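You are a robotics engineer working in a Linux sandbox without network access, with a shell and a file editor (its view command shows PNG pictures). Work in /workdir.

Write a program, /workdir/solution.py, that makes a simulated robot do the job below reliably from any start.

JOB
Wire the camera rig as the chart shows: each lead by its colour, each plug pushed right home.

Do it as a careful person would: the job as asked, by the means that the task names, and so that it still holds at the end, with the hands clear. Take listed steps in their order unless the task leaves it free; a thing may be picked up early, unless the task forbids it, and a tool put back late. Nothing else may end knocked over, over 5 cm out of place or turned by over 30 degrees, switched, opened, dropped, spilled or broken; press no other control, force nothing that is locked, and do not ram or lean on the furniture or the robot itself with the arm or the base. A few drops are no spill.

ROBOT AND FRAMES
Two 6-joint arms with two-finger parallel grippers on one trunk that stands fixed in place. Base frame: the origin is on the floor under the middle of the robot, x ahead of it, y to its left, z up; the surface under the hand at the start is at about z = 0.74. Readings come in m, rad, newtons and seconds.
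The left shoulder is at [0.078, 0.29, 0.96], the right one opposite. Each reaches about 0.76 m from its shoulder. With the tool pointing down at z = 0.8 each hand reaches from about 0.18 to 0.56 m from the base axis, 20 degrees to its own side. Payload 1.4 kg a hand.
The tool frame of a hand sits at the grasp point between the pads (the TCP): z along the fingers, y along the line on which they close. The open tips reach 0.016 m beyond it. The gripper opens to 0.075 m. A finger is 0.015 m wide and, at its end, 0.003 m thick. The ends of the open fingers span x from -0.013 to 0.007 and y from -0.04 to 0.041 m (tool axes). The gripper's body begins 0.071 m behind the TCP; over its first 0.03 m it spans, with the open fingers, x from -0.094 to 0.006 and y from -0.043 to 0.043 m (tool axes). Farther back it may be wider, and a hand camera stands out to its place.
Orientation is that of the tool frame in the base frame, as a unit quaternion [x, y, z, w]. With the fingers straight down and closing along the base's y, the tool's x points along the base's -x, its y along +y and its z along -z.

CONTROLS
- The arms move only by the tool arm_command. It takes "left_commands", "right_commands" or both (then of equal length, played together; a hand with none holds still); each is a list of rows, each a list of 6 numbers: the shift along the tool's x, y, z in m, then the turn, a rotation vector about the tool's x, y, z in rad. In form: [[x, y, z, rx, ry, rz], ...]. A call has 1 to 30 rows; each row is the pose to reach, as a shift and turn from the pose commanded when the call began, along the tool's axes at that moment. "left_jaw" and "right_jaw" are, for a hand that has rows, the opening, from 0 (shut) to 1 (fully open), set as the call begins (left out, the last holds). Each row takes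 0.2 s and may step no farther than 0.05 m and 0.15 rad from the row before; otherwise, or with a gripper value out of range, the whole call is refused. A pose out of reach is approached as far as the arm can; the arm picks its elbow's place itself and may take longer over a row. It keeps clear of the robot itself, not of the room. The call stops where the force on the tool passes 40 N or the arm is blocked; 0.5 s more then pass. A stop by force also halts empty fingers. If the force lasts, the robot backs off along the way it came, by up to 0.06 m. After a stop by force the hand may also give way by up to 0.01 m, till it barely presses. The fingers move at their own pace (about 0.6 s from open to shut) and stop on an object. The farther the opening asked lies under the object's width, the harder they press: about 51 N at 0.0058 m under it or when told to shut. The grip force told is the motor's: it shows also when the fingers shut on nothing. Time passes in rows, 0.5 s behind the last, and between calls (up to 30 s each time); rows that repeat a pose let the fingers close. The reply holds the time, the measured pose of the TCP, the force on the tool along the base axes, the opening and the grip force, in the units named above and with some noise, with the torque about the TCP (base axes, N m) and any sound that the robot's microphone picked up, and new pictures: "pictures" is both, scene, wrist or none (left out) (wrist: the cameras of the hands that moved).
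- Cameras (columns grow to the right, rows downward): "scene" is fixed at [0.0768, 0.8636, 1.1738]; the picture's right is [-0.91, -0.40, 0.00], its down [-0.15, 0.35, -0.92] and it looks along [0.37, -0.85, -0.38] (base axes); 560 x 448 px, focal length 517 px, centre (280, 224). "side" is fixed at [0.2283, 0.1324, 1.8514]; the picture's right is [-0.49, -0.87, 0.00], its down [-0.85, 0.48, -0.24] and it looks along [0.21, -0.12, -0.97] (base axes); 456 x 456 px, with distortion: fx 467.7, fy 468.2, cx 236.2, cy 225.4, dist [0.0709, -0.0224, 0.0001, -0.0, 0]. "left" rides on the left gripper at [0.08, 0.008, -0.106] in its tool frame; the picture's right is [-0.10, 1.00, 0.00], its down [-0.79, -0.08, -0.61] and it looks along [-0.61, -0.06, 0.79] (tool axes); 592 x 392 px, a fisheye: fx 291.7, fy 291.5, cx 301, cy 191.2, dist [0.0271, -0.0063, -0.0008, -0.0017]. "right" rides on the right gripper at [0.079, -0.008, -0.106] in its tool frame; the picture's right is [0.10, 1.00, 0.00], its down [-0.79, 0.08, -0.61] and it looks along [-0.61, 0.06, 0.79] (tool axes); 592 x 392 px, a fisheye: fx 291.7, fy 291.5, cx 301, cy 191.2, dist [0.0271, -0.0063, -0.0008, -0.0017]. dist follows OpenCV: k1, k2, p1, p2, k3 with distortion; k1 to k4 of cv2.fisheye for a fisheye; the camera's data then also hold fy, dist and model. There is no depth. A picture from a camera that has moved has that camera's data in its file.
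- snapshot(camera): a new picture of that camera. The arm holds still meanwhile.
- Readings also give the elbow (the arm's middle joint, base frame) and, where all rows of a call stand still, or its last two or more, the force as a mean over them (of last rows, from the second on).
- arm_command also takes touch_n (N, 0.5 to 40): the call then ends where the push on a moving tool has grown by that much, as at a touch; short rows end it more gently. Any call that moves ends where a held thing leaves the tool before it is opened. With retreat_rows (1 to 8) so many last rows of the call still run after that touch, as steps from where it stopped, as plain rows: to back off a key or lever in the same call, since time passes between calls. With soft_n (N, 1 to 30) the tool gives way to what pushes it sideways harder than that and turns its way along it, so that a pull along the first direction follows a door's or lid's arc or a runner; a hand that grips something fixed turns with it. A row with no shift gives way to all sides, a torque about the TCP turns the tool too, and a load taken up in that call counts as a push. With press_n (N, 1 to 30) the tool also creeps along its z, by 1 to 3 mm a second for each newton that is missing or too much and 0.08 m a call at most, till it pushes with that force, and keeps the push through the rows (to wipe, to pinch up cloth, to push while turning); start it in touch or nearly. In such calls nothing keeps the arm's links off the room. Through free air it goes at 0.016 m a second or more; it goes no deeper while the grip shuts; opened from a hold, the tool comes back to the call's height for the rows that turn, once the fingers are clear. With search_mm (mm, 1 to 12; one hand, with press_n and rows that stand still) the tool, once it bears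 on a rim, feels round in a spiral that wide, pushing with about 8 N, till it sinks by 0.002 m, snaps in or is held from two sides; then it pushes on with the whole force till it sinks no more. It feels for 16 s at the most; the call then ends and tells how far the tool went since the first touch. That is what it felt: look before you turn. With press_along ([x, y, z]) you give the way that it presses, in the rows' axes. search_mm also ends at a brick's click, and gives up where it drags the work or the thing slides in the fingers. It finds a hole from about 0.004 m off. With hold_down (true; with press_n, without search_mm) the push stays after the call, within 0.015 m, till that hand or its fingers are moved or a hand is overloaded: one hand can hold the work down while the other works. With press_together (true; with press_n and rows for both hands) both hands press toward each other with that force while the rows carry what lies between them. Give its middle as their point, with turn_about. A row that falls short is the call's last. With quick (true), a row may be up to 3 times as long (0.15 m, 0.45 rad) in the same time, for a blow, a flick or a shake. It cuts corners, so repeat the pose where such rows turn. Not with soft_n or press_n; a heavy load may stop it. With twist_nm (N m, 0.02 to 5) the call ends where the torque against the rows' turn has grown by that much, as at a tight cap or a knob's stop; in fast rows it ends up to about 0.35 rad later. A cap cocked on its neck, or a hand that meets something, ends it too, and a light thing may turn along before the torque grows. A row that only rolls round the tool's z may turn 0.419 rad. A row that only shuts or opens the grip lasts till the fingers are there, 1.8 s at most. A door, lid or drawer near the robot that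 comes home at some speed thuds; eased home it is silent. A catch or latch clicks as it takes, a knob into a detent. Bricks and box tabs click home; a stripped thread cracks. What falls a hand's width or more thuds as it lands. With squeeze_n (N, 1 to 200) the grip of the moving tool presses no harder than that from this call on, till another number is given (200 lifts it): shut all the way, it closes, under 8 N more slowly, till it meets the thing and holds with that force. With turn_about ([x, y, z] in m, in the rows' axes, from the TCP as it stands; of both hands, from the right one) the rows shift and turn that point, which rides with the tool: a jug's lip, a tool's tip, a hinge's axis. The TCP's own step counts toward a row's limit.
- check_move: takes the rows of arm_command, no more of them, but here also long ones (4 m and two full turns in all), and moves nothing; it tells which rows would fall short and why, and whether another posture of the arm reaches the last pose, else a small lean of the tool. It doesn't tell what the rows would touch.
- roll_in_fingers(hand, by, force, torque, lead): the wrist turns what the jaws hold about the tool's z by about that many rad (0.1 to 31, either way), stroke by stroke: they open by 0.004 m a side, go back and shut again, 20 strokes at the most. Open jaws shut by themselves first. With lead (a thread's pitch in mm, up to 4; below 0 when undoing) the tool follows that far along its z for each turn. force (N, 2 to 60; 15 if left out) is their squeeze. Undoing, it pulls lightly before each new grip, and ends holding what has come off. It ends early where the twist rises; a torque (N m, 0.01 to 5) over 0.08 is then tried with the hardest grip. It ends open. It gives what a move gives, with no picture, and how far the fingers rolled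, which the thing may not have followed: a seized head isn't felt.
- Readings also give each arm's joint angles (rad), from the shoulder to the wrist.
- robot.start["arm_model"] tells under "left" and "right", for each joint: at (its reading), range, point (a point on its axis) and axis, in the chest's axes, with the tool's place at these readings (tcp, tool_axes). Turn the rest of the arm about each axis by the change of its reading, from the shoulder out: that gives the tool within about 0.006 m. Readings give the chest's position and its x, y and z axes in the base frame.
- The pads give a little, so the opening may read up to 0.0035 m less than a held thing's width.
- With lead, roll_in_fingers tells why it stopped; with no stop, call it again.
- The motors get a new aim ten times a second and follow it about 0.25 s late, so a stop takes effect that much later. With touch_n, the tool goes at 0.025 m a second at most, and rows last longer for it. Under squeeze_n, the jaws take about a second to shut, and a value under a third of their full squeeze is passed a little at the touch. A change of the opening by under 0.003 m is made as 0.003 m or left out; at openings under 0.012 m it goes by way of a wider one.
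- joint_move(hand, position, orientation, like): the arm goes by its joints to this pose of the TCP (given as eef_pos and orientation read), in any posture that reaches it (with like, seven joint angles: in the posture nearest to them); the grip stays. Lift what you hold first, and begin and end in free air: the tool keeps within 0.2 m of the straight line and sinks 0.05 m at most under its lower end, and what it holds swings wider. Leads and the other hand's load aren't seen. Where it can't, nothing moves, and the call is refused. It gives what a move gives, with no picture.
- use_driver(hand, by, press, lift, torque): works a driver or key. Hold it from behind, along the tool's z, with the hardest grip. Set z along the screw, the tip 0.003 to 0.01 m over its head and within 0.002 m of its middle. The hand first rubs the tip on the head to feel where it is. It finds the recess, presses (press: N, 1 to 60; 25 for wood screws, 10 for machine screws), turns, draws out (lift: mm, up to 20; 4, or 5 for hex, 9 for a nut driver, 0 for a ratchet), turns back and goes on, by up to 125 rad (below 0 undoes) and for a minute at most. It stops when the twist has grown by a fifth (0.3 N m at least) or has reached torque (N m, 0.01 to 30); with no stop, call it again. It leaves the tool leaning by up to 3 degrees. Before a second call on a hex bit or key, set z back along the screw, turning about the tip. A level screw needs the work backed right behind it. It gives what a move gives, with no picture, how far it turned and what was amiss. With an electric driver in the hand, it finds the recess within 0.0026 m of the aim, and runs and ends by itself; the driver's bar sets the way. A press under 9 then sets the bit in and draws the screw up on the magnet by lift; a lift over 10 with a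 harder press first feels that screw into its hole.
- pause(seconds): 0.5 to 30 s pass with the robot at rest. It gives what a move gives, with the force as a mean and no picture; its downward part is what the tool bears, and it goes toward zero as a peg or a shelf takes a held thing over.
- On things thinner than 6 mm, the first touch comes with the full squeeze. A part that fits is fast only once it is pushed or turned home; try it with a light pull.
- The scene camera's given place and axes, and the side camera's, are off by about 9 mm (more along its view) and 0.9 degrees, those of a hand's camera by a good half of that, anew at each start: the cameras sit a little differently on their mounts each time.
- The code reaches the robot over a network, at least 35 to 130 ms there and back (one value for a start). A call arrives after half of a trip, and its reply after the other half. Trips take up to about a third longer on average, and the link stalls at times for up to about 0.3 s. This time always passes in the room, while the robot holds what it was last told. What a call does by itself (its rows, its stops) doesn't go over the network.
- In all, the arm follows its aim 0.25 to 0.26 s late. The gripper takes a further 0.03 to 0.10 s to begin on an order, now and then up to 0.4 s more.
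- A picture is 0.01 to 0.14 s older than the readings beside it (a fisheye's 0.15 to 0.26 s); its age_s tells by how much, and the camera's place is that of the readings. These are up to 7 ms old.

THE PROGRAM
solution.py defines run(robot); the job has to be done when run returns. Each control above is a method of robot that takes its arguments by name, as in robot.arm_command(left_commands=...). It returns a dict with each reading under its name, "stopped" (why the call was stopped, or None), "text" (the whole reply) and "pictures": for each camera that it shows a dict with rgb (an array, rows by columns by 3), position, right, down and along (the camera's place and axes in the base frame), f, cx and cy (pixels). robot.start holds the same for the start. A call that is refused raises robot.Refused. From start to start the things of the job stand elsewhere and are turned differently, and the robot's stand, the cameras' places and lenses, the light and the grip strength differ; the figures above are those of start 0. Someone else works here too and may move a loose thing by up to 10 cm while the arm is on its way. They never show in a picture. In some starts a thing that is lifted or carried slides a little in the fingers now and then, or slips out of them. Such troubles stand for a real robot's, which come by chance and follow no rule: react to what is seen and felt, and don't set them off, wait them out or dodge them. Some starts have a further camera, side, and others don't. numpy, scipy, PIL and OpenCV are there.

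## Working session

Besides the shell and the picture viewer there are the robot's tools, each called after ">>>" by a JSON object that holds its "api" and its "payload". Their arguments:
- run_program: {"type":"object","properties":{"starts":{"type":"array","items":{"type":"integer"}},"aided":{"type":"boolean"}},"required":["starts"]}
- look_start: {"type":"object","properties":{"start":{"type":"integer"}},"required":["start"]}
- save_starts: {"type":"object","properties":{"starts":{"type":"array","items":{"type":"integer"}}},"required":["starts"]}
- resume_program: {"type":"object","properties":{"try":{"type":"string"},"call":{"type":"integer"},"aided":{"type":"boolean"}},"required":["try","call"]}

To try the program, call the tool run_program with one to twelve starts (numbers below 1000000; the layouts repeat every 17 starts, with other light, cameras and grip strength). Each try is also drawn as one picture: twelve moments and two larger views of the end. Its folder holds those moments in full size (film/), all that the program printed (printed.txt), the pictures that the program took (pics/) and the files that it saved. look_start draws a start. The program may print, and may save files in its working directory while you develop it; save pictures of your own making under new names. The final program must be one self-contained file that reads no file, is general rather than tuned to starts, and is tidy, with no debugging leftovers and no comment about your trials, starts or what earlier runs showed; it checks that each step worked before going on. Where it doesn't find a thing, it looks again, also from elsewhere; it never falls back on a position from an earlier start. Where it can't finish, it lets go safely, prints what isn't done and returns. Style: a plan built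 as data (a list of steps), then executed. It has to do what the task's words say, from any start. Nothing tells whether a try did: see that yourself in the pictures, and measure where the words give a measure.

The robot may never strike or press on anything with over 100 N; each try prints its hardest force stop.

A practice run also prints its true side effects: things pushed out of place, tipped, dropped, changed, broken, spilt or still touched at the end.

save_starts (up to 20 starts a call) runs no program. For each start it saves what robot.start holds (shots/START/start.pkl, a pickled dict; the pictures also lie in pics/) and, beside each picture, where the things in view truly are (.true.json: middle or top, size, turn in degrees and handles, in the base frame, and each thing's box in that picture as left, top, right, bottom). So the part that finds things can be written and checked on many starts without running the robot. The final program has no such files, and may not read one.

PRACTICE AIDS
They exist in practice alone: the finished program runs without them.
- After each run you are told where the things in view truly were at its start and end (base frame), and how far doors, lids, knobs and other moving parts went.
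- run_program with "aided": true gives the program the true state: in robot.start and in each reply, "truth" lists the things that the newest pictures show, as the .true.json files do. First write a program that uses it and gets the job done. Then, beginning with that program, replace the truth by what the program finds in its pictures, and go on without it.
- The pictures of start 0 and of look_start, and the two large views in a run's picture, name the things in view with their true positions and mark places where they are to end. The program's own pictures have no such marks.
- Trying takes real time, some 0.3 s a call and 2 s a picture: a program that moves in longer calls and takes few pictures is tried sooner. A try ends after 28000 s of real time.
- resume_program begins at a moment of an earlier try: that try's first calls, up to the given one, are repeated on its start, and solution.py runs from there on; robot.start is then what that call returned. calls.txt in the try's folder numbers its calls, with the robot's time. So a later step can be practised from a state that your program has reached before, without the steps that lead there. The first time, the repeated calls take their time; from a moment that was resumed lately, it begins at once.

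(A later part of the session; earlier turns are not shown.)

```bash
cd /workdir && cat job.py
```

```text
from lib import *  #dev

# -------------------------------------------------------------- loose plugs

TILT = 27 * DEG
HOLD_AT = 23.5 * MM
ON_TABLE = np.diag([0.004, 0.004, 0.0003, 0.005, 0.005, 0.2]) ** 2
BRIGHT = (1.0, 0.0, 0.0)
IN_SOCKET = np.diag([0.004, 0.0008, 0.0006, 0.02, 0.05, 0.03]) ** 2


def socket_pose(socket):
    return Pose((0, SOCKETS[socket][1] * MM, 0))


def spread_about(pose, view, sizes):
    """A covariance from sizes along and across the line of sight to pose, and about pose's axes."""
    ray = (pose.p - view.camera.p) / np.linalg.norm(pose.p - view.camera.p)
    along, across, *turns = np.array(sizes) ** 2
    spread = np.zeros((6, 6))
    spread[:3, :3] = across * np.eye(3) + (along - across) * np.outer(ray, ray)
    spread[3:, 3:] = pose.R @ np.diag(turns) @ pose.R.T
    return spread


def spread_in_hand(pose, view, sizes):
    """A covariance for a held plug: sizes along, up and across the line of sight, and about its axes at the grip."""
    ray = (pose.p - view.camera.p) / np.linalg.norm(pose.p - view.camera.p)
    up = np.cross(ray, pose.R[:, 1]) / np.linalg.norm(np.cross(ray, pose.R[:, 1]))
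    root = np.zeros((6, 6))
    root[:3, :3] = np.c_[ray, up, np.cross(ray, up)] * sizes[:3] * MM
    root[3:, 3:] = pose.R * sizes[3:] * DEG
    root[:3, 3:] = -skew(HOLD_AT * pose.R[:, 0]) @ root[3:, 3:]
    return root @ root.T


def pinched(held):
    """The pose that the pads force on a plug which lay at held in the tool's frame."""
    ahead = held.R[:, 0] * (1, 0, 1) / np.hypot(held.R[0, 0], held.R[2, 0])
    return Pose(held.p * (1, 0, 1), np.c_[ahead, (0, 1, 0), np.cross(ahead, (0, 1, 0))])


def slide(pose, view, axis, by):
    """pose, moved along the line of sight till its coordinate axis has changed by so much."""
    ray = pose.p - view.camera.p
    return pose.shifted(*(ray * by / ray[axis]))


def lattice(xs, ys, z):
    return np.array([(x, y, z) for x in xs for y in ys])


def gaps(points, others):
    """For each point, how far the nearest of the others is, as seen from above."""
    return np.linalg.norm(points[:, None, :2] - others[:, :2], axis=2).min(1, initial=1.0)


def left_of(points, line):
    """How far points lie to the left of a line that leads away from the rig."""
    line = line[line[:, 0].argsort()]
    return points[..., 1] - np.interp(points[..., 0], line[:, 0], line[:, 1])


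def finger_room(points):
    """How far beside a seated plug's cord the points of a loose plug must lie, for the fingers to get at it."""
    return np.interp(points[..., 0], (-0.13, -0.05), (0.016, 0.03))


def intrusion(points, cord):
    """How far a plug, given by points along it, lies inside the room that a hanging cord takes."""
    return (finger_room(points) - abs(left_of(points, cord))).max(-1)


class Grip:
    """A way to take a lead with the fingertips on the table; tool is given in the plug's frame."""

    def __init__(self, shape, spot=Pose((-HOLD_AT, 0, 0)), tilt=TILT, lean=0.0, flipped=False, clutter=0.0):
        self.spot, self.tilt, self.lean, self.flipped, self.clutter = spot, tilt, lean, flipped, clutter
        self.on_body = spot.p[0] > -shape.length
        self.width = shape.width if self.on_body else 4.5 * MM
        self.jaw = self.width + (7 * MM if clutter > 0.05 else 11 * MM) if self.on_body else 17 * MM
        heading = flat_pose(spot.p, spot.yaw + np.pi * flipped) @ Pose(R=rotation((lean, 0, 0)))
        tool = heading @ tool_pose((-10 * MM * np.sin(tilt), 0, 0), 0, tilt)
        self.tool = tool.shifted(z=-shape.height / 2 - (tool @ FINGER)[:, 2].min())


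class Plug:
    """A loose plug as it was last seen."""

    def __init__(self, colour, shape, pose, score, ground):
        self.colour, self.shape, self.pose, self.score, self.ground = colour, shape, pose, score, ground
        self.mix, self.lead, self.on_edge = PAINTS[colour][1], np.zeros(2), False
        self.trail = ground.trail(colour, shape, pose)
        self.beside = ground.view.free.copy()
        for part in shape.parts:
            hull = cv2.convexHull(ground.view.project(pose @ part).round().astype(np.int32))
            cv2.fillConvexPoly(self.beside, hull, 0)
            cv2.polylines(self.beside, [hull], True, 0, 4)
        self.grip = Grip(shape, clutter=self.clutter(Pose((-HOLD_AT, 0, 0)), shape.width))
        top = ground.view.paints_at(pose @ lattice(np.arange(-30, -2) * MM, (-0.002, 0.002), shape.height / 2))
        neutral = (COLOURS.index("white"), COLOURS.index("black"), BARE, -1)
        self.covered = float((~np.isin(top, (COLOURS.index(colour), *neutral))).mean())
        around = ground.view.paints_at(pose @ lattice(np.arange(-40, 20, 3) * MM, (-0.025, -0.016, 0.016, 0.025), 0))
        self.on_table = (around == BARE).sum() > 0.25 * (around >= 0).sum()

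    @property
    def middle(self):
        return self.pose @ np.array([-self.shape.length / 2, 0, 0])

    def spine(self, pose=None):
        """Points from the shoulder to the end of the boot."""
        return (pose or self.pose) @ lattice(np.linspace(0, -self.shape.length - self.shape.boot, 8), (0,), 0)

    def line(self, steps=30):
        """Points a millimetre apart along the plug and so many steps of its cord, led straight on past its trail."""
        end = self.trail[-1] if self.trail else Pose(self.spine()[-1], self.pose.R)
        cord = [*(pose.p for pose in self.trail), *end @ lattice(-STEP * np.arange(1, 9), (0,), 0)]
        corners = np.array([self.pose @ (self.shape.nose, 0, 0), *self.spine(), *cord[:steps]])
        return np.linspace(corners[:-1], corners[1:], 6, endpoint=False, axis=1).reshape(-1, 3)

    def lies_under(self, other):
        """Whether another plug, or the first part of its cord, was seen to lie on this one's cord."""
        line, paint = self.line(), COLOURS.index(other.colour)
        crossing = gaps(line, other.line(8)) < 0.003
        return other.colour != self.colour and any(
            (plug.ground.view.paints_at(line)[crossing] == paint).sum() >= 3 for plug in (self, other))

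    def right_of(self, other):
        return left_of(self.middle, other.line()) < left_of(other.middle, self.line())

    def heading_at(self, place):
        """The heading that the stiff cord will give the plug once it is moved to place."""
        tail = (self.trail or [self.pose])[-1] @ np.array([STEP * len(self.trail) - 0.15, 0, 0])
        before, after = (complex(*(point - tail)[:2]) for point in (self.pose.p, place))
        return self.pose.yaw + 1.2 * np.angle(after / before)

    def seek_cord(self, view, spot):
        """The plug's pose, shifted so that a spot of its trail lies on the cord as seen in view; and how plain that is."""
        shifts, spot = np.arange(-12, 13) * MM, self.pose @ spot
        paints = view.paints_at(spot @ lattice(np.arange(-12, 13, 2) * MM, shifts, 0)).reshape(-1, len(shifts))
        shares = (paints == COLOURS.index(self.colour)).mean(0)
        best = (gaussian_filter1d(shares, 1.5) - 15 * abs(shifts)).argmax()
        return self.pose.shifted(*(shifts[best] * spot.R[:, 1])), shares[best]

    def clutter(self, spot, width):
        """The share of the room for the fingers at spot that is taken by other things."""
        gaps = width / 2 + np.arange(1.5, 9) * MM
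        room = self.pose @ spot @ lattice(np.arange(-8, 8.1, 1.5) * MM, np.r_[gaps, -gaps], 0)
        room[:, 2] = TABLE_Z + 2.5 * MM
        view = self.ground.view
        shown = sample(self.beside, view.project(room), cv2.INTER_NEAREST) > 0
        return float((shown & (view.paints_at(room) != BARE)).sum() / max(shown.sum(), len(room) / 2))

    def gone_in(self, view):
        """Whether a view shows the bare table where the plug lay."""
        body = self.pose @ lattice(np.arange(-30, -1) * MM, (-0.003, 0, 0.003), 0)
        return (view.paints_at(body) == BARE).mean() > 0.5

    def grips(self):
        """The ways to take hold of the plug or its cord, in order to move it."""
        spots = [(Pose((-back * MM, 0, 0)), self.shape.width) for back in (10, 17, 24, 29)]
        spots += [(Pose((-43 * MM, 0, 0)), 8 * MM)] + [(self.pose.inv() @ pose, 7 * MM) for pose in self.trail]
        for spot, width in spots:
            clutter = self.clutter(spot, width)
            for tilt, lean, flipped in itertools.product((-12, 8, 24, 35), (0, -14, 14), (False, True)):
                yield Grip(self.shape, spot, tilt * DEG, lean * DEG, flipped, clutter)


# ------------------------------------------------------------------- the job

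# The chart, from right to left; this is also the order of work, so that each cord comes to lie on the finished ones.
WIRING = {
    "orange": ("LAMP/POWER", "SUPPLY/LAMP"),
    "black": ("SUPPLY/TRIGGER", "TRIGGER/POWER"),
    "purple": ("TRIGGER/SYNC B", "CAMERA B/SYNC"),
    "yellow": ("TRIGGER/SYNC A", "CAMERA A/SYNC"),
    "green": ("CAMERA B/DATA", "RECORDER/CAM B"),
    "red": ("CAMERA A/DATA", "RECORDER/CAM A"),
    "white": ("RECORDER/LAN", "NETWORK/LAN"),
}
CLEAR_Z = 0.04
LIFT = 0.02
# how far a plug is moved at the least to get it clear, and how far its cord may then pull it back
TOW, SPRING = 0.025, 0.015
# x and z of the tool, its tilt and its opening, for looks at the table
LOOKOUTS = [(-0.17, 0.09, 0, 0.0), (-0.09, 0.04, 15, 0.075), (-0.24, 0.10, -15, 0.0), (-0.12, 0.04, 32, 0.075)]
# where a nose is likeliest to enter, in mm to the left of and above a socket's middle, and how widely that scatters
AIMS = {"lan": (0, -0.3, 0.6, 1.1), "usb": (0, 0.2, 0.6, 0.9), "jack": (0, 0.6, 0.6, 0.9), "dc": (0, 0.6, 0.6, 0.9)}
# By its outline, a level plug seems to point upward by this much.
NOSE_UP = 1.4 * DEG
MOST_SETBACKS = 50
# newtons, row by row
FEEL = (4, 7.5, 7.5)
PUSHES = [(10, 20, 30, 25, 11, 3, 3), (11, 23, 33, 26, 12, 3, 3), (12, 25, 36, 26, 12, 3, 3)]


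class Setback(Exception):
    """A step that did not work out."""


class Job:
    """The state of the work. Its steps may give further steps, which are then taken first."""

    def __init__(self, robot):
        self.robot, self.front = robot, Front()
        self.troubles = (Setback, robot.Refused, ValueError, cv2.error)
        self.hands = {side: Hand(robot, side, self.front) for side in ("left", "right")}
        self.wiring = {socket: colour for colour, ends in WIRING.items() for socket in ends}
        self.shapes = {colour: Shape(SOCKETS[socket][0]) for socket, colour in self.wiring.items()}
        self.postures = {colour: [shape] + [Shape(shape.kind, on_edge=True)] * (not shape.round)
                         for colour, shape in self.shapes.items()}
        self.courses = {socket: course_scores(socket_pose(mate).p[1] - socket_pose(socket).p[1])
                        for ends in WIRING.values() for socket, mate in (ends, ends[::-1])}
        self.loose, self.awkward, self.stale, self.topples = [], set(), False, 0
        self.seated, self.proud = set(), set()
        self.tries, self.clearings, self.searches, self.checks = Counter(), Counter(), Counter(), 0
        self.failed_grips, self.checked = [], False
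        self.hand = None

    # ---- moving about

    def use(self, side):
        """Makes the hand of a side the working one, with the other one out of its way."""
        if self.hand and self.hand.side != side:
            self.park(self.hand.side)
        self.hand = self.hands[side]
        return self.hand

    def go(self, *waypoints, **options):
        view = self.hand.move(*waypoints, **options)
        if self.hand.stopped:
            raise Setback("the arm met something")
        return view

    def look(self, *waypoints, **options):
        return self.settle(self.go(*waypoints, look=True, **options))

    def settle(self, view):
        """Places a view by the rig's lettering, with the known plugs left out."""
        for socket in self.seated:
            view.cover(self.shapes[self.wiring[socket]], socket_pose(socket))
        if self.hand.load:
            view.cover(self.hand.load.shape, self.hand.tool @ self.hand.load.held)
        before = view.camera  #dev
        self.hand.sight(view)
        view.jump = dd(view.camera.minus(before))  #dev
        return view

    def route(self, goal):
        """Waypoints to goal that pass over everything on the table."""
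        here = self.hand.tool
        rise = [here.shifted(z=CLEAR_Z - here.p[2])] if here.p[2] < CLEAR_Z - 0.008 else []
        drop = [goal.shifted(z=CLEAR_Z - goal.p[2])] if goal.p[2] < CLEAR_Z - 0.008 else []
        return rise + drop + [goal]

    def sides_near(self, y):
        """Both sides, first the one that is nearer to a place along the rig."""
        place = self.hands["left"].base.inv() @ np.array([0, y, 0])
        return ("left", "right") if place[1] > 0 else ("right", "left")

    def clearance(self, points):
        """How far points stay from the devices and the seated plugs."""
        boxes = [((0.1, 0, -0.011), (0.105, 0.42, 0.053))]
        for socket in self.seated:
            shape, y = self.shapes[self.wiring[socket]], socket_pose(socket).p[1]
            boxes += [((-0.016, y, -0.001), (0.017, shape.width / 2, shape.height / 2 + 0.001)),
                      ((-0.043, y, -0.002), (0.011, 0.005, 0.006))]
        middles, halves = np.array(boxes).transpose(1, 0, 2)
        beyond = abs(points[:, None] - middles) - halves
        return (np.linalg.norm(beyond.clip(0), axis=2) + beyond.max(2).clip(None, 0)).min()

    def cord(self, socket):
        """Points along the plug in a socket and its cord, as far as that is in the air: as seen, or else as foreseen."""
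        return socket_pose(socket) @ COURSES[self.courses[socket].argmax()]

    def hanging(self):
        return np.reshape([self.cord(socket) for socket in self.seated], (-1, 3))

    def sidestep(self, pose, grip, toward):
        """The shift from a grip at which the fingers come down with no hanging cord between them, best on the side of y = toward."""
        spot, cords = pose @ grip.spot, self.hanging()
        ahead, aside, _ = (spot.inv() @ cords[cords[:, 2] > TABLE_Z + 0.011]).T
        shifts = [shift * spot.R[:, 1] for shift in np.arange(-20, 21) * 2 * MM
                  if (abs(aside[abs(ahead) < 0.026] - shift) > grip.jaw / 2 + 0.005).all()]
        return min(shifts, key=lambda shift: np.linalg.norm(shift) - 0.3 * shift[1] * np.sign(toward - spot.p[1]), default=None)

    def allows(self, side, pose, grip):
        """Whether a hand can take a grip on a plug at pose, clear of the devices, the seated plugs and their cords."""
        tool = pose @ grip.tool
        return (abs(tool.yaw) < 110 * DEG and self.clearance(tool @ gripper_points(grip.jaw)) > 0.0025
                and self.sidestep(pose, grip, 0.0) is not None and self.hands[side].reaches(tool))

    # ---- keeping track of the plugs

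    def missing(self, colour):
        """How many plugs of a colour are still to be plugged in."""
        return sum(self.wiring[socket] == colour for socket in self.wiring.keys() - self.seated)

    def lying(self, colour):
< truncated lines 300-681 >
...          return cords[gaps(cords, plug.spine(pose)) < 0.02, 2].max(initial=Ground.LEVEL)

        outline = pose @ np.vstack(plug.shape.parts)
        overhead = any(self.clearance(outline * (1, 1, 0) + (0, 0, z)) < 0.008 for z in (-0.004, 0.004))
        back = min((-0.056 if overhead else -0.02) - outline[:, 0].max(), 0)
        snared = pose.p[2] < -0.02 and (plug.covered > 0.02 or top_near(pose) > Ground.LEVEL)
        draws = [(min(-by * pose.R[0, 0], back), -by * pose.R[1, 0], 0.004) for by in (0.03 * snared, 0.015 * snared, 0)]
        pose = pose.shifted(*next((draw for draw in draws if hand.reaches(hand.tool.shifted(*draw))), draws[-1]))
        span = goal.minus(pose)
        way = [pose.nudged(span * share) for share in np.linspace(0, 1, 2 + int(np.linalg.norm(span[:3]) / 0.014))]
        heights = np.array([max(step.p[2], top_near(step) + LIFT) if plug.taken.on_body else pose.p[2] for step in way])
        heights = np.minimum(np.maximum.accumulate(heights), np.maximum.accumulate(heights[::-1])[::-1])
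        D.say('way', pp(pose)[:3], 'snared' * int(snared), 'top', round(heights.max() * 1e3))  #dev
        return [step @ plug.held.inv() for step in [pose] + [step.shifted(z=z - step.p[2]) for step, z in zip(way, heights)]]

    def tool_for(self, socket, depth, aside):
        """The tool's pose at which the held plug's nose is so deep in a socket, and so far off its middle."""
        plug = self.hand.load
        nose = Pose(socket_pose(socket).p + (depth, *aside), rotation((0, -NOSE_UP, 0)))
        return nose @ Pose((-plug.shape.nose, 0, 0)) @ plug.held.inv()

    def nose_offset(self, socket):
        plug = self.hand.load
        return self.hand.tool @ plug.held @ np.array([plug.shape.nose, 0, 0]) - socket_pose(socket).p

    def land(self, socket, waypoints, depth, aim, press=None):
        """Brings the nose straight to a point before a socket, and learns by how much to lead it next time."""
        hand, plug = self.hand, self.hand.load
        run_in = [self.tool_for(socket, depth - back, aim + plug.lead) for back in (0.004, 0)]
        view = hand.land(*waypoints, *run_in, press=press)
        if hand.stopped:
            raise Setback("the arm met something")
        lag = self.nose_offset(socket)[1:] - aim  #dev
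        plug.lead = np.clip(plug.lead - 0.7 * (self.nose_offset(socket)[1:] - aim), -0.005, 0.005)
        self.settle(view)
        if plug.colour == "white":
            self.check_rear(view)
        else:
            self.follow_grip(view)
        D.say('land', aim * 1e3, 'lag', lag * 1e3, 'lead', plug.lead * 1e3, 'nose', self.nose_offset(socket) * 1e3, self.hand.force)  #dev
        return view

    def carry(self, socket):
        """Brings the held plug before its socket; a white one is first looked at with the table behind it."""
        hand, plug = self.hand, self.hand.load
        before = self.tool_for(socket, -0.02, (0, 0))
        if plug.colour == "white":
            view = self.look(*self.way_to(socket_pose(socket) @ Pose((-0.075, 0, -0.006), rotation((0, 20 * DEG, 0)))))
            self.follow_grip(view)
            plug.rear = (hand.tool @ plug.held).inv() @ self.fit_rear(view, hand.tool @ plug.held)[0]
        way = [] if plug.colour == "white" else self.way_to(before @ plug.held)
        self.land(socket, way + [before], -0.008, MM * np.array(AIMS[plug.shape.kind][:2]))

    def fit_rear(self, view, expected):
        shape = self.hand.load.shape
        spread = spread_in_hand(expected, view, (0.2, 2, 0.3, 0.3, 0.3, 0.3))
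        return shape.behind(-shape.length).fit(view, BRIGHT, expected, spread, (4, 3, 2, 1.5))

    def check_rear(self, view):
        """Only the rear of a white plug shows against the pale devices: enough to notice a slip, but not to follow it."""
        hand, plug = self.hand, self.hand.load
        expected = hand.tool @ plug.held @ plug.rear
        pose, agreeing = self.fit_rear(view, expected)
        D.keep('grip', view, [(plug.shape, pose)], view.patches, view.jump, 'rear', round(np.linalg.norm(pose.p - expected.p) * 1e3, 1), round(agreeing, 2), hand.width)  #dev
        if hand.width < plug.shape.width - 0.005 or agreeing < 0.3 or np.linalg.norm(pose.p - expected.p) > 0.0016:
            raise Setback("the plug has shifted in the fingers")

    def follow_grip(self, view):
        """Looks whether the plug has slid in the fingers, and follows it if it has."""
        hand, plug = self.hand, self.hand.load
        if hand.width < plug.shape.width - 0.005:
            raise Setback("the plug slipped out")
        expected, nose = hand.tool @ plug.held, np.array([plug.shape.nose, 0, 0])
        spread = spread_in_hand(expected, view, (0.2, 1, 0.3, 0.5, 1.5, 0.7))
        pose, agreeing = self.refit(view, expected, *plug.shape.fit(view, plug.mix, expected, spread, (3, 2, 1.5, 1.5)))
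        D.keep('grip', view, [(plug.shape, pose)], view.patches, view.jump, 'change', dd(pose.minus(expected)), round(agreeing, 2), hand.width)  #dev
        if np.linalg.norm(pose @ nose - expected @ nose) > 0.0004:
            plug.held = hand.tool.inv() @ pose
        off = (plug.held @ plug.grip.tool).minus(Pose())
        if agreeing < 0.4 or np.linalg.norm(off[:3]) > 0.011 or np.linalg.norm(off[3:]) > 10 * DEG:
            raise Setback("the plug has shifted in the fingers")

    def push(self, socket, forces, realign=False):
        """Presses the held plug along its socket with one force after another; gives how deep the nose is then."""
        hand = self.hand
        rest = hand.joints_for(self.tool_for(socket, self.nose_offset(socket)[0], (0, 0))) if realign else hand.q
        newton = hand.lead_for(np.array([1.0, 0, 0]), socket_pose(socket).p)
        view = self.settle(hand.send([rest - hand.sag + force * newton for force in forces], quick=True, look=True))
        D.keep('push', view, [(hand.load.shape, hand.tool @ hand.load.held)], max(forces), view.patches, view.jump, 'nose', self.nose_offset(socket) * 1e3, pp(hand.tool @ hand.load.held)[3:], hand.force, D.truth(hand, hand.load.colour), hand.sounds, str(hand.stopped)[11:16])  #dev
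        return self.nose_offset(socket)[0]

    def drive(self, socket, snapped=False):
        """Pushes the entered plug, harder each time, till it is heard and seen to be home; tells whether it is."""
        hand, nose, before = self.hand, self.hand.load.shape.nose, 0.0
        for forces in PUSHES:
            depth = self.push(socket, forces, realign=forces is not PUSHES[0])
            snapped |= hand.heard("snap", "click")
            if snapped and (depth > nose - 0.0009 or nose - 0.0018 < depth < before + 0.0003):
                return True
            if depth < 0.0015:
                return False
            before = depth
        return depth > nose - (0.0035 if snapped else 0.0015)

    def ease(self):
        """Takes the strain off the arm."""
        hand = self.hand
        rest = hand.motors - hand.sag
        hand.send([hand.aim + (rest - hand.aim) * share for share in (0.5, 0.9, 0.9)])

    def insert(self, socket):
        """Sets the nose on the likeliest spot, time after time, till it is felt to enter; then pushes it home."""
        hand, plug = self.hand, self.hand.load
        spots = lattice(*[np.arange(-3.5, 3.6, 0.1) * MM] * 2, 0)[:, :2]
        first, scatter = MM * np.reshape(AIMS[plug.shape.kind], (2, 2))
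        chances = (1 + (((spots - first) / scatter) ** 2).sum(1) / 4) ** -3
        hand.heard("snap", "click")
        for _ in range(11):
            depth, *aside = self.nose_offset(socket)
            back = [self.tool_for(socket, -0.004, aside)] if depth > -0.003 else []
            press = hand.lead_for(np.array([2.0, 0, 0]), socket_pose(socket).p)
            view = self.land(socket, back, 0.001, spots[chances.argmax()], press)
            # The touch tells the one thing that the camera cannot: how far along the line of sight the plug sits.
            plug.held = hand.tool.inv() @ slide(hand.tool @ plug.held, view, 0, -self.nose_offset(socket)[0])
            D.say('    at', self.nose_offset(socket)[1:] * 1e3)  #dev
            chances *= 1 - 0.8 * np.exp(-(np.linalg.norm(spots - self.nose_offset(socket)[1:], axis=1) / 0.0009) ** 4)
            entered = self.push(socket, FEEL) > 0.0007
            if entered and self.drive(socket):
                return
            self.ease()
            if entered or hand.adrift:
                self.look(self.tool_for(socket, -0.03, self.nose_offset(socket)[1:]), slow=1, press=np.zeros(6))
                if self.nose_offset(socket)[0] > 0:
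                    return
                hand.resync()
        raise Setback("the plug does not go in")

    def release(self):
        """Opens the fingers without strain and lifts them clear; on the way they topple a plug that stands on its edge."""
        hand, plug = self.hand, self.hand.load
        self.ease()
        hand.load, self.stale = None, True
        hand.send([hand.motors - hand.sag] * 3, jaw=hand.width + 0.013)
        if plug.on_edge:
            self.topples += 1
            level = hand.tool.shifted(z=TABLE_Z + 0.0125 - (hand.tool @ FINGER)[:, 2].min())
            hand.move(level, level @ Pose((0, 0.021 if self.topples % 2 else -0.021, 0)), slow=1)
            D.say('topple', (hand.tool @ FINGER)[:, 2].min() * 1e3 - TABLE_Z * 1e3)  #dev
        hand.move(hand.tool.shifted(-0.004, 0, 0.02), hand.tool.shifted(-0.01, 0, CLEAR_Z - hand.tool.p[2]), hold=0)
        hand.resync()

    def put_down(self, least, planned):
        """Lays the held plug on a clear part of the table."""
        hand, plug = self.hand, self.hand.load
        place = self.free_place(plug, least, planned)
        D.say('put down', pp(place))  #dev
        goal = place @ plug.taken.tool
        hand.move(*self.way_to(place), goal.shifted(z=0.004), goal, slow=1, press=np.zeros(6))
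        self.loose.append(Plug(plug.colour, plug.shape, place, 0.0, plug.ground))

    def look_back(self):
        """Looks where the plug that was put down has come to rest."""
        self.note(self.look(*self.route(self.outlook(self.loose[-1], self.hand.side)), jaw=0.06))

    def confirm(self, socket):
        """Looks whether the plug has stayed in its socket."""
        self.seated.add(socket)
        self.proud.discard(socket)
        self.searches[self.wiring[socket]] = 0
        view = self.look(tool_pose((-0.055, socket_pose(socket).p[1], 0.05), 0, 22 * DEG), jaw=0.06)
        if not self.home(self.plug_in(view, socket)):
            return [("check", [socket])]
        self.note(view)

    def check_all(self):
        self.checks, self.checked = self.checks + 1, True
        sockets = list(SOCKETS)[::1 if self.hand and self.hand.side == "left" else -1]
        return [("check", sockets[a:b]) for a, b in ((0, 3), (3, 7), (7, 11), (11, 14))]

    def check(self, sockets):
        """Looks at some neighbouring sockets from above, and again at any whose plug does not seem home."""
        ys = {socket: socket_pose(socket).p[1] for socket in sockets}
        found = {socket: [] for socket in sockets}
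        for shift in (None, -0.03, 0.04):
            doubtful = [socket for socket in sockets if not self.home(found[socket])
                        and (shift is None or socket in self.seated or found[socket])]
            if not doubtful:
                break
            y = np.mean([ys[socket] for socket in doubtful]) + (shift or 0)
            self.use(self.sides_near(np.mean(list(ys.values())))[0])
            for x, z in ((-0.02, 0.07), (-0.04, 0.06)):
                view = self.look(*self.route(tool_pose((x, y, z), 0, 20 * DEG)), jaw=0.0)
                if view.sighted:
                    break
            for socket in doubtful:
                found[socket] += self.plug_in(view, socket)
        self.seated = (self.seated - set(sockets)) | {socket for socket in sockets if found[socket]}
        self.proud = (self.proud - set(sockets)) | {socket for socket in sockets
                                                    if found[socket] and not self.home(found[socket])}
        return [step for socket in sockets if socket in self.proud and self.tries[socket] < 12
                for step in (("press_home", socket, found[socket][-1]), ("release",), ("confirm", socket))]

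    def press_home(self, socket, pose):
        """Takes hold of a plug that stands out of its socket and pushes it in."""
        D.say('===== press home', socket, pp(pose))  #dev
        hand, colour = self.use(self.sides_near(pose.p[1])[0]), self.wiring[socket]
        grip, self.checked = Grip(self.shapes[colour]), False
        self.tries[socket] += 2
        straight = socket_pose(socket).shifted(pose.p[0])
        askew = abs((pose @ grip.spot).p[1] - straight.p[1])
        self.look(*self.route((straight @ grip.tool).shifted(z=0.02)), jaw=grip.jaw + 2.5 * askew)
        view = self.look(straight @ grip.tool, slow=1)
        hand.send([hand.aim] * 6, jaw=0.0)
        plug = Plug(colour, self.shapes[colour], straight, 1.0, Ground(view))
        plug.held, plug.taken, plug.socket, hand.load = hand.tool.inv() @ straight, grip, socket, plug
        self.push(socket, FEEL)
        self.drive(socket, snapped=True)

    def recover(self):
        """Lets go of whatever is held, on the table, and lifts the hand."""
        hand, self.stale = self.hand, True
        if hand and hand.load and hand.width > (0.008 if hand.load.taken.on_body else 0.0005):
            with contextlib.suppress(*self.troubles):
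                self.ease()
                self.put_down(0.0, set())
            self.release()
        elif hand:
            hand.load = None
            hand.send([hand.motors - hand.sag] * 3, jaw=min(hand.width + 0.01, 0.075))
            hand.move(hand.tool.shifted(z=max(0, CLEAR_Z - hand.tool.p[2])), hold=0)
            hand.resync()


def run(robot):
    job, setbacks = Job(robot), 0
    plan = [("park", "right"),
            ("calibrate", "left"), ("survey", "left"),
            ("calibrate", "right"), ("survey", "right"),
            ("wire",)]
    while plan and setbacks < MOST_SETBACKS:
        action, *arguments = plan.pop(0)
        if action == "wire" and len(robot.log) > D.cap: break  #dev
        try:
            plan[:0] = getattr(job, action)(*arguments) or []
        except job.troubles as setback:
            print(f"{action}: {setback}")
            D.say('SETBACK', action, setback)  #dev
            if not isinstance(setback, Setback): D.say(__import__('traceback').format_exc())  #dev
            setbacks += 1
            job.recover()
            plan = [] if action == "calibrate" else plan if action == "survey" else [("wire",)]
    for side in sorted(job.hands, key=lambda side: job.hands[side] is not job.hand):
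        job.park(side)
    undone = [socket for socket in job.wiring if socket not in job.seated - job.proud]
    print("Not plugged in: " + ", ".join(undone) if undone else "All plugs are in.")
```

```bash
cd /workdir && sed -n 296,500p job.py
```

```text
        """How many plugs of a colour are still to be plugged in."""
        return sum(self.wiring[socket] == colour for socket in self.wiring.keys() - self.seated)

    def lying(self, colour):
        return [plug for plug in self.loose if plug.colour == colour]

    def note(self, view):
        """Brings the list of loose plugs up to date from a view; gives those that it shows."""
        ground, fresh = Ground(view), []
        for socket in self.seated:
            if abs(socket_pose(socket).p[1] - view.camera.p[1]) < 0.16:
                paints = view.paints_at(socket_pose(socket) @ COURSES)
                fit = (paints == COLOURS.index(self.wiring[socket])) - 0.5 * (paints >= 0)
                self.courses[socket] = 0.4 * self.courses[socket] + fit.mean(1)
        for colour, shape in ((colour, shape) for colour in WIRING if self.missing(colour) for shape in self.postures[colour]):
            lenient = self.searches[colour] > 1
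            for score, pose in ground.plugs(colour, shape):
                pose, agreeing = shape.fit(view, PAINTS[colour][1], pose, ON_TABLE, reaches=(3, 2, 1.5))
                plug = Plug(colour, shape, flat_pose(pose.p, pose.yaw), score + 0.5 * agreeing - 0.08 * shape.on_edge, ground)
                plain = ground.shows(shape, pose) and score > 0.55 and agreeing > 0.4 and (len(plug.trail) > 1 or score > 0.7)
                if plug.on_table and abs(pose.p[1]) < 0.58 and pose.p[0] > -0.3 and (plain or lenient and len(plug.trail) > 3):
                    fresh.append(plug)
        older = [plug for plug in self.loose if not plug.gone_in(view)]
        self.loose = []
        for plug in sorted(fresh, key=lambda plug: -plug.score) + older:
            apart = all(np.linalg.norm(plug.middle - other.middle) > 0.011 for other in self.loose)
            if apart and len(self.lying(plug.colour)) < self.missing(plug.colour):
                self.loose.append(plug)
        D.keep('note', view, [(p.shape, p.pose) for p in self.loose], f"{view.patches} {view.jump}", ' '.join(f"{p.colour[:2]}{'E'*p.shape.on_edge}({p.pose.p[0]*1e3:.0f},{p.pose.p[1]*1e3:.0f},{p.pose.yaw/DEG:.0f} s{p.score:.2f} c{p.grip.clutter:.2f} v{p.covered:.2f} t{len(p.trail)})" for p in fresh if p in self.loose))  #dev
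        return [plug for plug in fresh if plug in self.loose]

    def plug_in(self, view, socket):
        """A list with the pose of the plug that is seen in a socket; empty if none is."""
        colour, hole = self.wiring[socket], socket_pose(socket)
        shape = self.shapes[colour].behind(0)
        mix = BRIGHT if colour == "white" else PAINTS[colour][1]
        fits = [shape.fit(view, mix, hole.shifted(-out), IN_SOCKET, reaches=(4, 3, 2, 1.5)) for out in (0, 0.006)]
        if max(agreeing for _, agreeing in fits) < 0.7 and colour != "white":
            askew = [flat_pose(hole.p + (0.003, 0, 0), yaw * DEG) @ Pose((-0.004, 0, 0)) for yaw in (-20, -10, 10, 20)]
            fits += [shape.fit(view, mix, pose, IN_SOCKET, reaches=(4, 3, 2, 1.5)) for pose in askew]
        pose, agreeing = max(fits, key=lambda fit: fit[1] + 4 * fit[0].p[0].clip(None, 0))
        body = view.paints_at(pose @ lattice(np.arange(-29, -3) * MM, (-0.003, 0, 0.003), 0.003))
        boot = view.paints_at(pose @ lattice(np.arange(-48, -40) * MM, (-0.001, 0, 0.001), 0))
        share = (boot != BARE).mean() if colour == "white" else (body == COLOURS.index(colour)).mean()
        D.keep('seat', view, [(shape, pose)], socket, view.patches, pp(hole.inv() @ pose), round(agreeing, 2), round(share, 2), np.array([f[0].p[0] * 1e3 for f in fits]))  #dev
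        return [pose] if share > 0.5 and agreeing > (0.5 if colour == "white" else 0.3) else []

    @staticmethod
    def home(poses):
        """Whether a plug sits deep and straight in its socket, by the poses at which it was seen in one look or more."""
        if not poses:
            return False
        depth, yaw = np.median([(pose.p[0], pose.yaw) for pose in poses], 0)
        return depth > (-0.0005 if len(poses) < 3 else -0.001) and abs(yaw) < 4 * DEG

    # ---- choosing what to do

    def fitter(self, plug, socket, pose=None):
        """The side that can take a plug as it lies, or from pose, and put it into socket; or None."""
        hole, pose = socket_pose(socket), pose or plug.pose
        for side in self.sides_near((2 * hole.p[1] + pose.p[1]) / 3):
            if self.allows(side, pose, plug.grip) and self.hands[side].reaches(hole @ plug.grip.tool, 0.025):
                return side

    def cords_by(self, socket, plug):
        """The cords that a loose plug has to keep clear of, once socket is filled."""
        return [self.cord(end) for end in WIRING[self.wiring[socket]] if end == socket or self.wiring[end] != plug.colour]

    def in_way(self, plug, socket):
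        """The other loose plugs that lie on this one's lead, or would lie under it if it were put into socket."""
        others = [other for other in self.loose if other is not plug and self.clearings[socket] < 5]
        return [other for other in others if any(intrusion(other.spine(), cord) > 0 for cord in self.cords_by(socket, other))
                or self.clearings[socket] < 2 and any(end.lies_under(other) for end in self.lying(plug.colour))]

    def first_to_clear(self, plug, socket):
        """What to move, and how far at least, to get a plug out of a socket's way: its other end, if that blocks it."""
        spine = plug.spine()
        needed = SPRING + max([(finger_room(spine) - left_of(spine, cord)).max() for cord in self.cords_by(socket, plug)
                               if intrusion(spine, cord) > 0], default=0.0)
        for mate in self.lying(plug.colour):
            gap = mate.middle[1] - plug.middle[1]
            if plug.colour != self.wiring[socket] and 0 < gap < needed + 0.02:
                return mate, max(TOW, needed + 0.035 - gap)
        return plug, TOW

    def cost(self, plug, socket):
        """How unpromising it is to put plug into socket next."""
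        left = socket == WIRING[plug.colour][1]
        crossed = any(plug.right_of(mate) == left for mate in self.lying(plug.colour) if mate is not plug)
        return (len(self.in_way(plug, socket)) + 4 * crossed + 0.5 * left + 0.3 * self.tries[socket]
                + 1.5 * plug.grip.clutter + 4 * plug.covered)

    def tow_grip(self, plug):
        """The best side and grip for moving a plug to a handier place."""
        def cost(grip):
            spot, tool = plug.pose @ grip.spot.p, plug.pose @ grip.tool
            unlike = np.linalg.norm(np.reshape([tool.minus(other) for other in self.failed_grips], (-1, 2, 3)), axis=2)
            tried = (unlike[:, 0] < 0.02).sum() + (unlike < (0.008, 0.12)).all(1).sum()
            overhung = gaps(spot[None], self.hanging())[0] < 0.012
            return (4 * grip.clutter + 8 * abs(grip.spot.p[0] + HOLD_AT) + 0.4 * (not grip.on_body) + 0.6 * tried
                    + 0.8 * overhung + 0.4 * abs(grip.tilt - 20 * DEG) + 2.5 * abs(grip.lean) + 0.15 * tool.yaw ** 2)

        for grip in sorted(plug.grips(), key=cost):
            for side in self.sides_near(plug.middle[1]):
                if self.allows(side, plug.pose, grip):
                    return side, grip
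        raise Setback("there is no way to take hold of the plug")

    def crowding(self, plug, points):
        """How much of the table round some points is taken by other leads than the held plug's, or by its other end."""
        ground = plug.ground
        taken = np.where(ground.seen, ~np.isin(ground.paint, (BARE, COLOURS.index(plug.colour))), 0.2).astype(np.float32)
        for other in self.loose:
            for line, width in ((other.line(0), 16), (other.line(), 8)):
                cv2.polylines(taken, [ground.cells(line).round().astype(np.int32)], False, 1.0, width)
        return sample(cv2.blur(taken, (11, 41)), ground.cells(points), cv2.INTER_NEAREST).mean(-1)

    def free_place(self, plug, least, planned):
        """A clear place for the held plug, at least so far from where it lay and away from filled and planned sockets."""
        hand, order = self.hand, list(WIRING)
        places = lattice(np.arange(-0.14, -0.054, 0.006), plug.pose.p[1] + np.arange(-0.2, 0.2, 0.004), 0)
        headings = np.array([plug.heading_at(place) for place in places])
        # A plug that its cord turns sideways is laid down straighter than it will stay.
        poses = [plug.shape.lying(*place[:2], heading if abs(heading) < 0.8 else 0.3 * heading)
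                 for place, heading in zip(places, headings)]
        spines = np.array([plug.spine(pose) for pose in poses])
        shifts = spines.mean(1)[:, :2] - plug.spine().mean(0)[:2]
        costs = 6 * self.crowding(plug, spines) + 1.5 * (abs(headings) - 0.6).clip(0)
        costs += 6 * np.linalg.norm(shifts, axis=1) + 2 * (np.linalg.norm(shifts, axis=1) < least)
        yielding = any(order.index(self.wiring[socket]) < order.index(plug.colour) for socket in planned)
        costs += 2 * (shifts[:, 1] < least) if yielding else 1.5 * abs(places[:, 1] - socket_pose(plug.socket).p[1])
        if not plug.taken.on_body:
            costs += 60 * (abs(shifts[:, 1]) + shifts[:, 0]).clip(0) + 20 * (places[:, 0] + 0.11).clip(0)
        for other in self.loose:
            crossing = (left_of(spines.mean(1), other.line()) < 0) != plug.right_of(other)
            costs += (3 if other.colour == plug.colour else 0.8) * crossing
        depths = [intrusion(spines, cord) for socket in self.seated | planned for cord in self.cords_by(socket, plug)]
        costs += np.interp(np.max(depths, 0), (-SPRING, 0, 0.03), (0, 1.2, 3)) if depths else 0
        for pose, kept in itertools.product([poses[i] for i in costs.argsort()[:300]], (1, 0.5, 0)):
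            pose = flat_pose(pose.p, kept * pose.yaw)
            tool = pose @ plug.taken.tool
            turn = abs(tool.yaw - (plug.pose @ plug.taken.tool).yaw)
            clear = self.clearance(tool @ gripper_points(plug.taken.jaw)) > 0.004
            if turn < 170 * DEG and clear and hand.reaches(tool) and self.fitter(plug, plug.socket, pose.shifted(0.01)):
                return pose
        self.failed_grips.append(plug.pose @ plug.taken.tool)
        return plug.pose

    # ---- steps: getting ready

    def park(self, side):
        hand = self.hand = self.hands[side]
        hand.move(*self.route(hand.base @ tool_pose((0.33, 0.42 * hand.sign, 0.97), 0, 10 * DEG)), hold=0)
        self.hand = None

    def calibrate(self, side):
        """Finds how the hand's camera sits, and where the rig stands."""
        hand = self.use(side)
        nominal = hand.mount  #dev
        for x, y, tilt in ((0.38, 0.2, 20), (0.36, 0.3, 8), (0.33, 0.13, 28)):
            shots = []
            for jaw in (0.075, 0.052, 0.03):
                self.go(tool_pose((x, y * hand.sign, 0.86), 0, tilt * DEG), jaw=jaw, hold=4, look=True)
                shots.append((hand.reply["pictures"][side], hand.width))
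            mount, agreeing = fit_mount(shots, hand.mount)
            if agreeing > 0.7:
                break
        if agreeing < 0.5:
            raise Setback("the fingers are not to be made out")
        hand.mount = mount
        hand.sample_table(shots[-1][0], lattice(np.arange(0.27, 0.46, 0.004), hand.sign * np.arange(0, 0.4, 0.004), 0.74))
        view = hand.view(shots[-1][0])
        others = [(0.40, 0.12, 0.85, 28), (0.37, 0.28, 0.85, 22), (0.44, 0.2, 0.88, 20), (0.35, 0.1, 0.84, 25)]
        while not hand.find_rig(view):
            if not others:
                raise Setback("the rig is not in view")
            x, y, z, tilt = others.pop(0)
            view = self.go(tool_pose((x, y * hand.sign, z), 0, tilt * DEG), jaw=0.0, look=True)
        D.keep('rig', view, [], side, 'mount', dd(hand.mount.minus(nominal)), round(agreeing, 2), view.patches, pp(hand.base.inv()))  #dev
        for y in (0.33, 0.08):
            view = self.look(tool_pose((-0.11, y * hand.sign, 0.04), 0, 25 * DEG))
            D.keep('cal', view, [], view.patches, view.jump)  #dev

    def survey(self, side):
        for y in (0.06, 0.18, 0.30, 0.42):
            self.look_out(y * self.hands[side].sign, LOOKOUTS[0], side)

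    def look_out(self, y, lookout, side):
        x, z, tilt, jaw = lookout
        goal = tool_pose((x, y, z), 0, tilt * DEG)
        if self.hands[side].reaches(goal):
            self.use(side)
            self.note(self.look(*self.route(goal), jaw=jaw))

    # ---- steps: wiring

    def wire(self):
        """Chooses the next piece of work, till all plugs are in or nothing is left to try."""
        if any([hand.heard("pop") for hand in self.hands.values()]) and self.checks < 8:
            return [("check_all",), ("wire",)]
        if self.stale and self.loose:
            return [("glance",), ("wire",)]
        lost = [colour for colour in WIRING if len(self.lying(colour)) < self.missing(colour)]
        for colour in lost:
            if not self.searches[colour]:
```

```bash
cd /workdir && sed -n 500,690p job.py
```

```text
            if not self.searches[colour]:
                return [("search", colour), ("wire",)]
        for (most_tries, most_searches), (colour, sockets) in itertools.product(((7, 2), (12, 4)), WIRING.items()):
            choices = [(plug, socket) for socket in sockets for plug in self.lying(colour)
                       if socket not in self.seated and self.tries[socket] < most_tries]
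            if choices:
                return [("approach", *min(choices, key=lambda choice: self.cost(*choice))), ("wire",)]
            if colour in lost and self.searches[colour] < most_searches:
                return [("search", colour), ("wire",)]
        if not self.checked and self.checks < 8:
            return [("check_all",), ("wire",)]

    def glance(self):
        """Looks over the part of the table where the work goes on, since one lead drags others along."""
        self.stale = False
        middle = np.mean([plug.middle[1] for plug in next(filter(None, map(self.lying, WIRING)))]) + 0.03
        for y in sorted((middle - 0.045, middle + 0.045), key=lambda y: abs(y - self.hand.tool.p[1]) if self.hand else y):
            sides = [side for side in self.sides_near(y) if self.hands[side].reaches(tool_pose((LOOKOUTS[0][0], y, LOOKOUTS[0][1])))]
            if sides:
                self.look_out(y, LOOKOUTS[0], self.hand.side if self.hand and self.hand.side in sides else sides[0])

    def search(self, colour):
        """Looks from one place after another till the plugs of a colour are accounted for."""
        self.searches[colour] += 1
        D.say('===== search', colour)  #dev
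        middle = np.mean([socket_pose(socket).p[1] for socket in WIRING[colour]]) + 0.03 * (self.searches[colour] - 1)
        for lookout, step in itertools.product(LOOKOUTS, (0, 1, -1, 2, -2)):
            self.look_out(middle + 0.08 * step, lookout, self.sides_near(middle + 0.03 * step)[0])
            if len(self.lying(colour)) == self.missing(colour):
                return
        return [("check_all",)]

    def outlook(self, plug, side):
        """Makes ready the hand, if possible of that side, that can look at a plug from close by; gives its pose."""
        x, y = np.clip(plug.middle[0] - 0.015, -0.2, -0.065), np.clip(plug.middle[1], -0.5, 0.5)
        for ahead, side, tilt, share in itertools.product((0, 0.04), (side, *self.hands), (12, 25, 0, -12), (1, 0.5, 0)):
            goal = tool_pose((min(x + ahead, -0.065), y, CLEAR_Z), share * np.clip(plug.pose.yaw, -0.9, 0.9), tilt * DEG)
            if self.hands[side].reaches(goal):
                self.use(side)
                return goal
        self.loose.remove(plug)
        raise Setback("the plug is out of reach")

    def inspect(self, plug, side):
        """Looks at a plug from close by; gives it as it is found there."""
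        for _ in range(3):
            view = self.look(*self.route(self.outlook(plug, side)), jaw=0.06)
            shifts = {other: np.linalg.norm(other.middle - plug.middle)
                      for other in self.note(view) if other.colour == plug.colour}
            nearest = min(shifts, key=shifts.get, default=None)
            unseen = plug in self.loose
            if unseen:
                self.loose.remove(plug)
            if nearest and shifts[nearest] < 0.025:
                return nearest
            again = Plug(plug.colour, plug.shape, plug.pose, 0.0, Ground(view))
            plug = again if len(again.trail) > 3 else plug
            if unseen and len(plug.trail) > 3:
                self.loose.append(plug)
                self.awkward.add(plug.colour)
                return plug
            if not nearest:
                break
            plug = nearest
        raise Setback("the plug is not where it was")

    def approach(self, plug, socket):
        """Plans the work on one plug: room for its cord first, then into its socket, or else to a handier place."""
        self.checked = False
        D.say('=====', plug.colour, socket, pp(plug.pose), 'try', self.tries[socket] + 1)  #dev
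        if not self.in_way(plug, socket):
            self.tries[socket] += 1
            plug = self.inspect(plug, self.fitter(plug, socket) or self.sides_near(plug.middle[1])[0])
        for other in self.in_way(plug, socket):
            self.clearings[socket] += 1
            other, least = self.first_to_clear(other, socket)
            seen = self.inspect(other, self.sides_near(other.middle[1])[0])
            empty = [end for end in WIRING[other.colour] if end not in self.seated and end != socket]
            return self.tow(seen, empty[0], least, {socket}) if np.linalg.norm(seen.middle - other.middle) < 0.008 else []
        side = self.fitter(plug, socket)
        untidy = (plug.grip.clutter > 0.3 or plug.covered > 0.1) and self.tries[socket] % 3 != 0
        if not side or untidy or plug.shape.on_edge or plug.colour in self.awkward:
            return self.tow(plug, socket, TOW + 0.01 * min(self.tries[socket] - 1, 4), set())
        return [("pick", plug, plug.grip, side, socket), ("carry", socket), ("insert", socket), ("release",),
                ("confirm", socket)]

    def tow(self, plug, socket, least, planned):
        """The steps that move a plug, which is meant for socket, to a clear place."""
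        self.awkward.discard(plug.colour)
        side, grip = self.tow_grip(plug)
        D.say('tow', plug.colour, side, pp(plug.pose), pp(grip.spot), round(grip.tilt / DEG), grip.flipped, 'lean', round(grip.lean / DEG), round(grip.clutter, 2))  #dev
        return [("pick", plug, grip, side, socket), ("put_down", least, planned), ("release",), ("look_back",)]

    def pick(self, plug, grip, side, socket):
        """Lowers the fingers round a plug or its cord till they touch the table, and shuts them."""
        hand, shape, pose, exact = self.use(side), plug.shape, plug.pose, grip is plug.grip
        room, lead = (grip.jaw - grip.width) / 2, np.zeros(3)

        def setback(why):
            self.awkward.add(plug.colour)
            self.failed_grips.append(plug.pose @ grip.tool)
            return Setback(why)

        def sight(view, pose, depth):
            spread = spread_about(pose, view, (depth, 0.004, 0.01, 0.01, 0.1))
            seen, agreeing = shape.seek(view, plug.mix, pose, spread) if grip.on_body else plug.seek_cord(view, grip.spot)
            D.keep('pick', view, [(shape, seen)], view.patches, view.jump, 'plug', pp(seen), round(agreeing, 2), 'off', dd(hand.tool.minus(seen @ grip.tool)), hand.force)  #dev
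            if agreeing > 0.4:
                pose = flat_pose(seen.p, seen.yaw)
            elif exact or not grip.on_body and hand.tool.minus(pose @ grip.tool)[2] > 0.01:
                plug.trail = []
                raise setback("the lead is not under the hand")
            miss = hand.tool.minus(pose @ grip.tool)
            return pose, (pose @ grip.spot).R.T @ miss[:3], miss[5]

        for _ in range(4):
            aside = self.sidestep(pose, grip, socket_pose(socket).p[1])
            parting = aside is not None and aside.any()
            goal = pose @ grip.tool.shifted(z=shape.height + 0.002 if parting else 0.022)
            if parting: D.say('parting', aside * 1e3)  #dev
            view = self.look(*(self.route(goal.shifted(*aside)) + [goal] if parting else self.route(goal)), jaw=grip.jaw)
            pose, miss, turn = sight(view, pose, 0.004)
            if abs(miss[1]) < 0.004 and abs(miss[0]) < 0.01 and abs(turn) < 5 * DEG:
                break
        for attempt in range(4):
            goal = (pose @ grip.tool).shifted(*lead)
            view = self.look(goal.shifted(z=0.012), goal.shifted(z=-0.004), slow=1, press=np.zeros(6))
            lead = lead - 0.6 * np.clip(hand.tool.p - (pose @ grip.tool).p, -0.006, 0.006) * (1, 1, 0)
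            pose, miss, turn = sight(view, pose, 0.004)
            if miss[2] > 0.009 and hand.force[2] > 5 and (attempt or abs(miss[1]) < room):
                break
            propped = max(0, -miss[2] - 0.0012)
            if miss[2] < 0.003:
                pose, miss, turn = sight(view, slide(pose, view, 2, miss[2] + propped), 0.0002)
            if miss[2] < (0.003 if exact else 0.006) and abs(miss[1]) < room and -0.005 < miss[0] < 0.003 and abs(turn) < 6 * DEG:
                break
            lead[2] -= 0.002 * (miss[2] > 0.003 and hand.force[2] < 4)
        if miss[2] > (0.003 if exact else 0.007) or abs(miss[1]) > room + 0.002 or abs(miss[0]) > 0.006:
            raise setback("the fingers do not get down beside the plug")
        view = self.settle(hand.send([hand.aim] * 6, jaw=0.0, look=True))
        D.say('width', hand.width, hand.reply[hand.side + '_grasp_force'])  #dev
        widths = [posture.width for posture in self.postures[plug.colour]] if grip.on_body else [grip.width]
        if not min(widths) - 0.004 < hand.width < max(widths) + (0.0005 if exact else 0.004):
            raise setback("the grip is not on the plug alone")
        plug.held, plug.taken, plug.socket, hand.load = hand.tool.inv() @ pose, grip, socket, plug
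        plug.on_edge = len(widths) > 1 and hand.width < min(widths) + 0.001
        self.loose.remove(plug)
        if exact and plug.on_edge:
            raise Setback("the plug lies on its edge")
        if exact:
            self.measure_grip(view, slide(pose, view, 2, hand.tool.minus(pose @ grip.tool)[2] + propped))

    def refit(self, view, expected, pose, agreeing):
        """A fit of the held plug, or, if that is poor, a better one from among the ways it can have slid and tipped."""
        if agreeing > 0.75:
            return pose, agreeing
        plug, pivot = self.hand.load, Pose((-HOLD_AT, 0, 0))
        spread = spread_in_hand(expected, view, (0.3, 4, 0.3, 0.5, 8, 0.7))
        starts = [expected @ pivot @ Pose((0, 0, z * MM), rotation((0, pitch * DEG, 0))) @ pivot.inv()
                  for z in (-5, -2.5, 0, 2.5, 5) for pitch in (-12, -6, 0, 6, 12)]
        best = max((plug.shape.fit(view, plug.mix, expected, spread, (4, 3, 2, 1.5), start) for start in starts),
                   key=lambda fit: fit[1])
        return best if best[1] > agreeing + 0.1 else (pose, agreeing)

    def measure_grip(self, view, pose):
        """Finds how a plug that was just taken, and still lies on the table, sits in the fingers."""
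        tool, plug = self.hand.tool, self.hand.load
        expected = tool @ pinched(tool.inv() @ pose)
        fit = plug.shape.seek(view, plug.mix, expected, spread_in_hand(expected, view, (0.2, 2, 0.5, 0.6, 0.5, 1)))
        pose, agreeing = self.refit(view, expected, *fit)
        plug.held = tool.inv() @ pose
        D.keep('held', view, [(plug.shape, pose)], view.patches, dd(pose.minus(expected)), round(fit[1], 2), round(agreeing, 2), 'nominal', pp(plug.grip.tool @ plug.held))  #dev
        if agreeing < 0.45:
            raise Setback("the plug is not to be made out in the fingers")

    def way_to(self, goal):
        """Waypoints that draw the held plug from under whatever lies over it, and take it over goal no higher than need be."""
        hand, plug, cords = self.hand, self.hand.load, self.hanging()
        pose = hand.tool @ plug.held

        def top_near(pose):
            return cords[gaps(cords, plug.spine(pose)) < 0.02, 2].max(initial=Ground.LEVEL)

        outline = pose @ np.vstack(plug.shape.parts)
        overhead = any(self.clearance(outline * (1, 1, 0) + (0, 0, z)) < 0.008 for z in (-0.004, 0.004))
        back = min((-0.056 if overhead else -0.02) - outline[:, 0].max(), 0)
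        snared = pose.p[2] < -0.02 and (plug.covered > 0.02 or top_near(pose) > Ground.LEVEL)
        draws = [(min(-by * pose.R[0, 0], back), -by * pose.R[1, 0], 0.004) for by in (0.03 * snared, 0.015 * snared, 0)]
        pose = pose.shifted(*next((draw for draw in draws if hand.reaches(hand.tool.shifted(*draw))), draws[-1]))
        span = goal.minus(pose)
        way = [pose.nudged(span * share) for share in np.linspace(0, 1, 2 + int(np.linalg.norm(span[:3]) / 0.014))]
```

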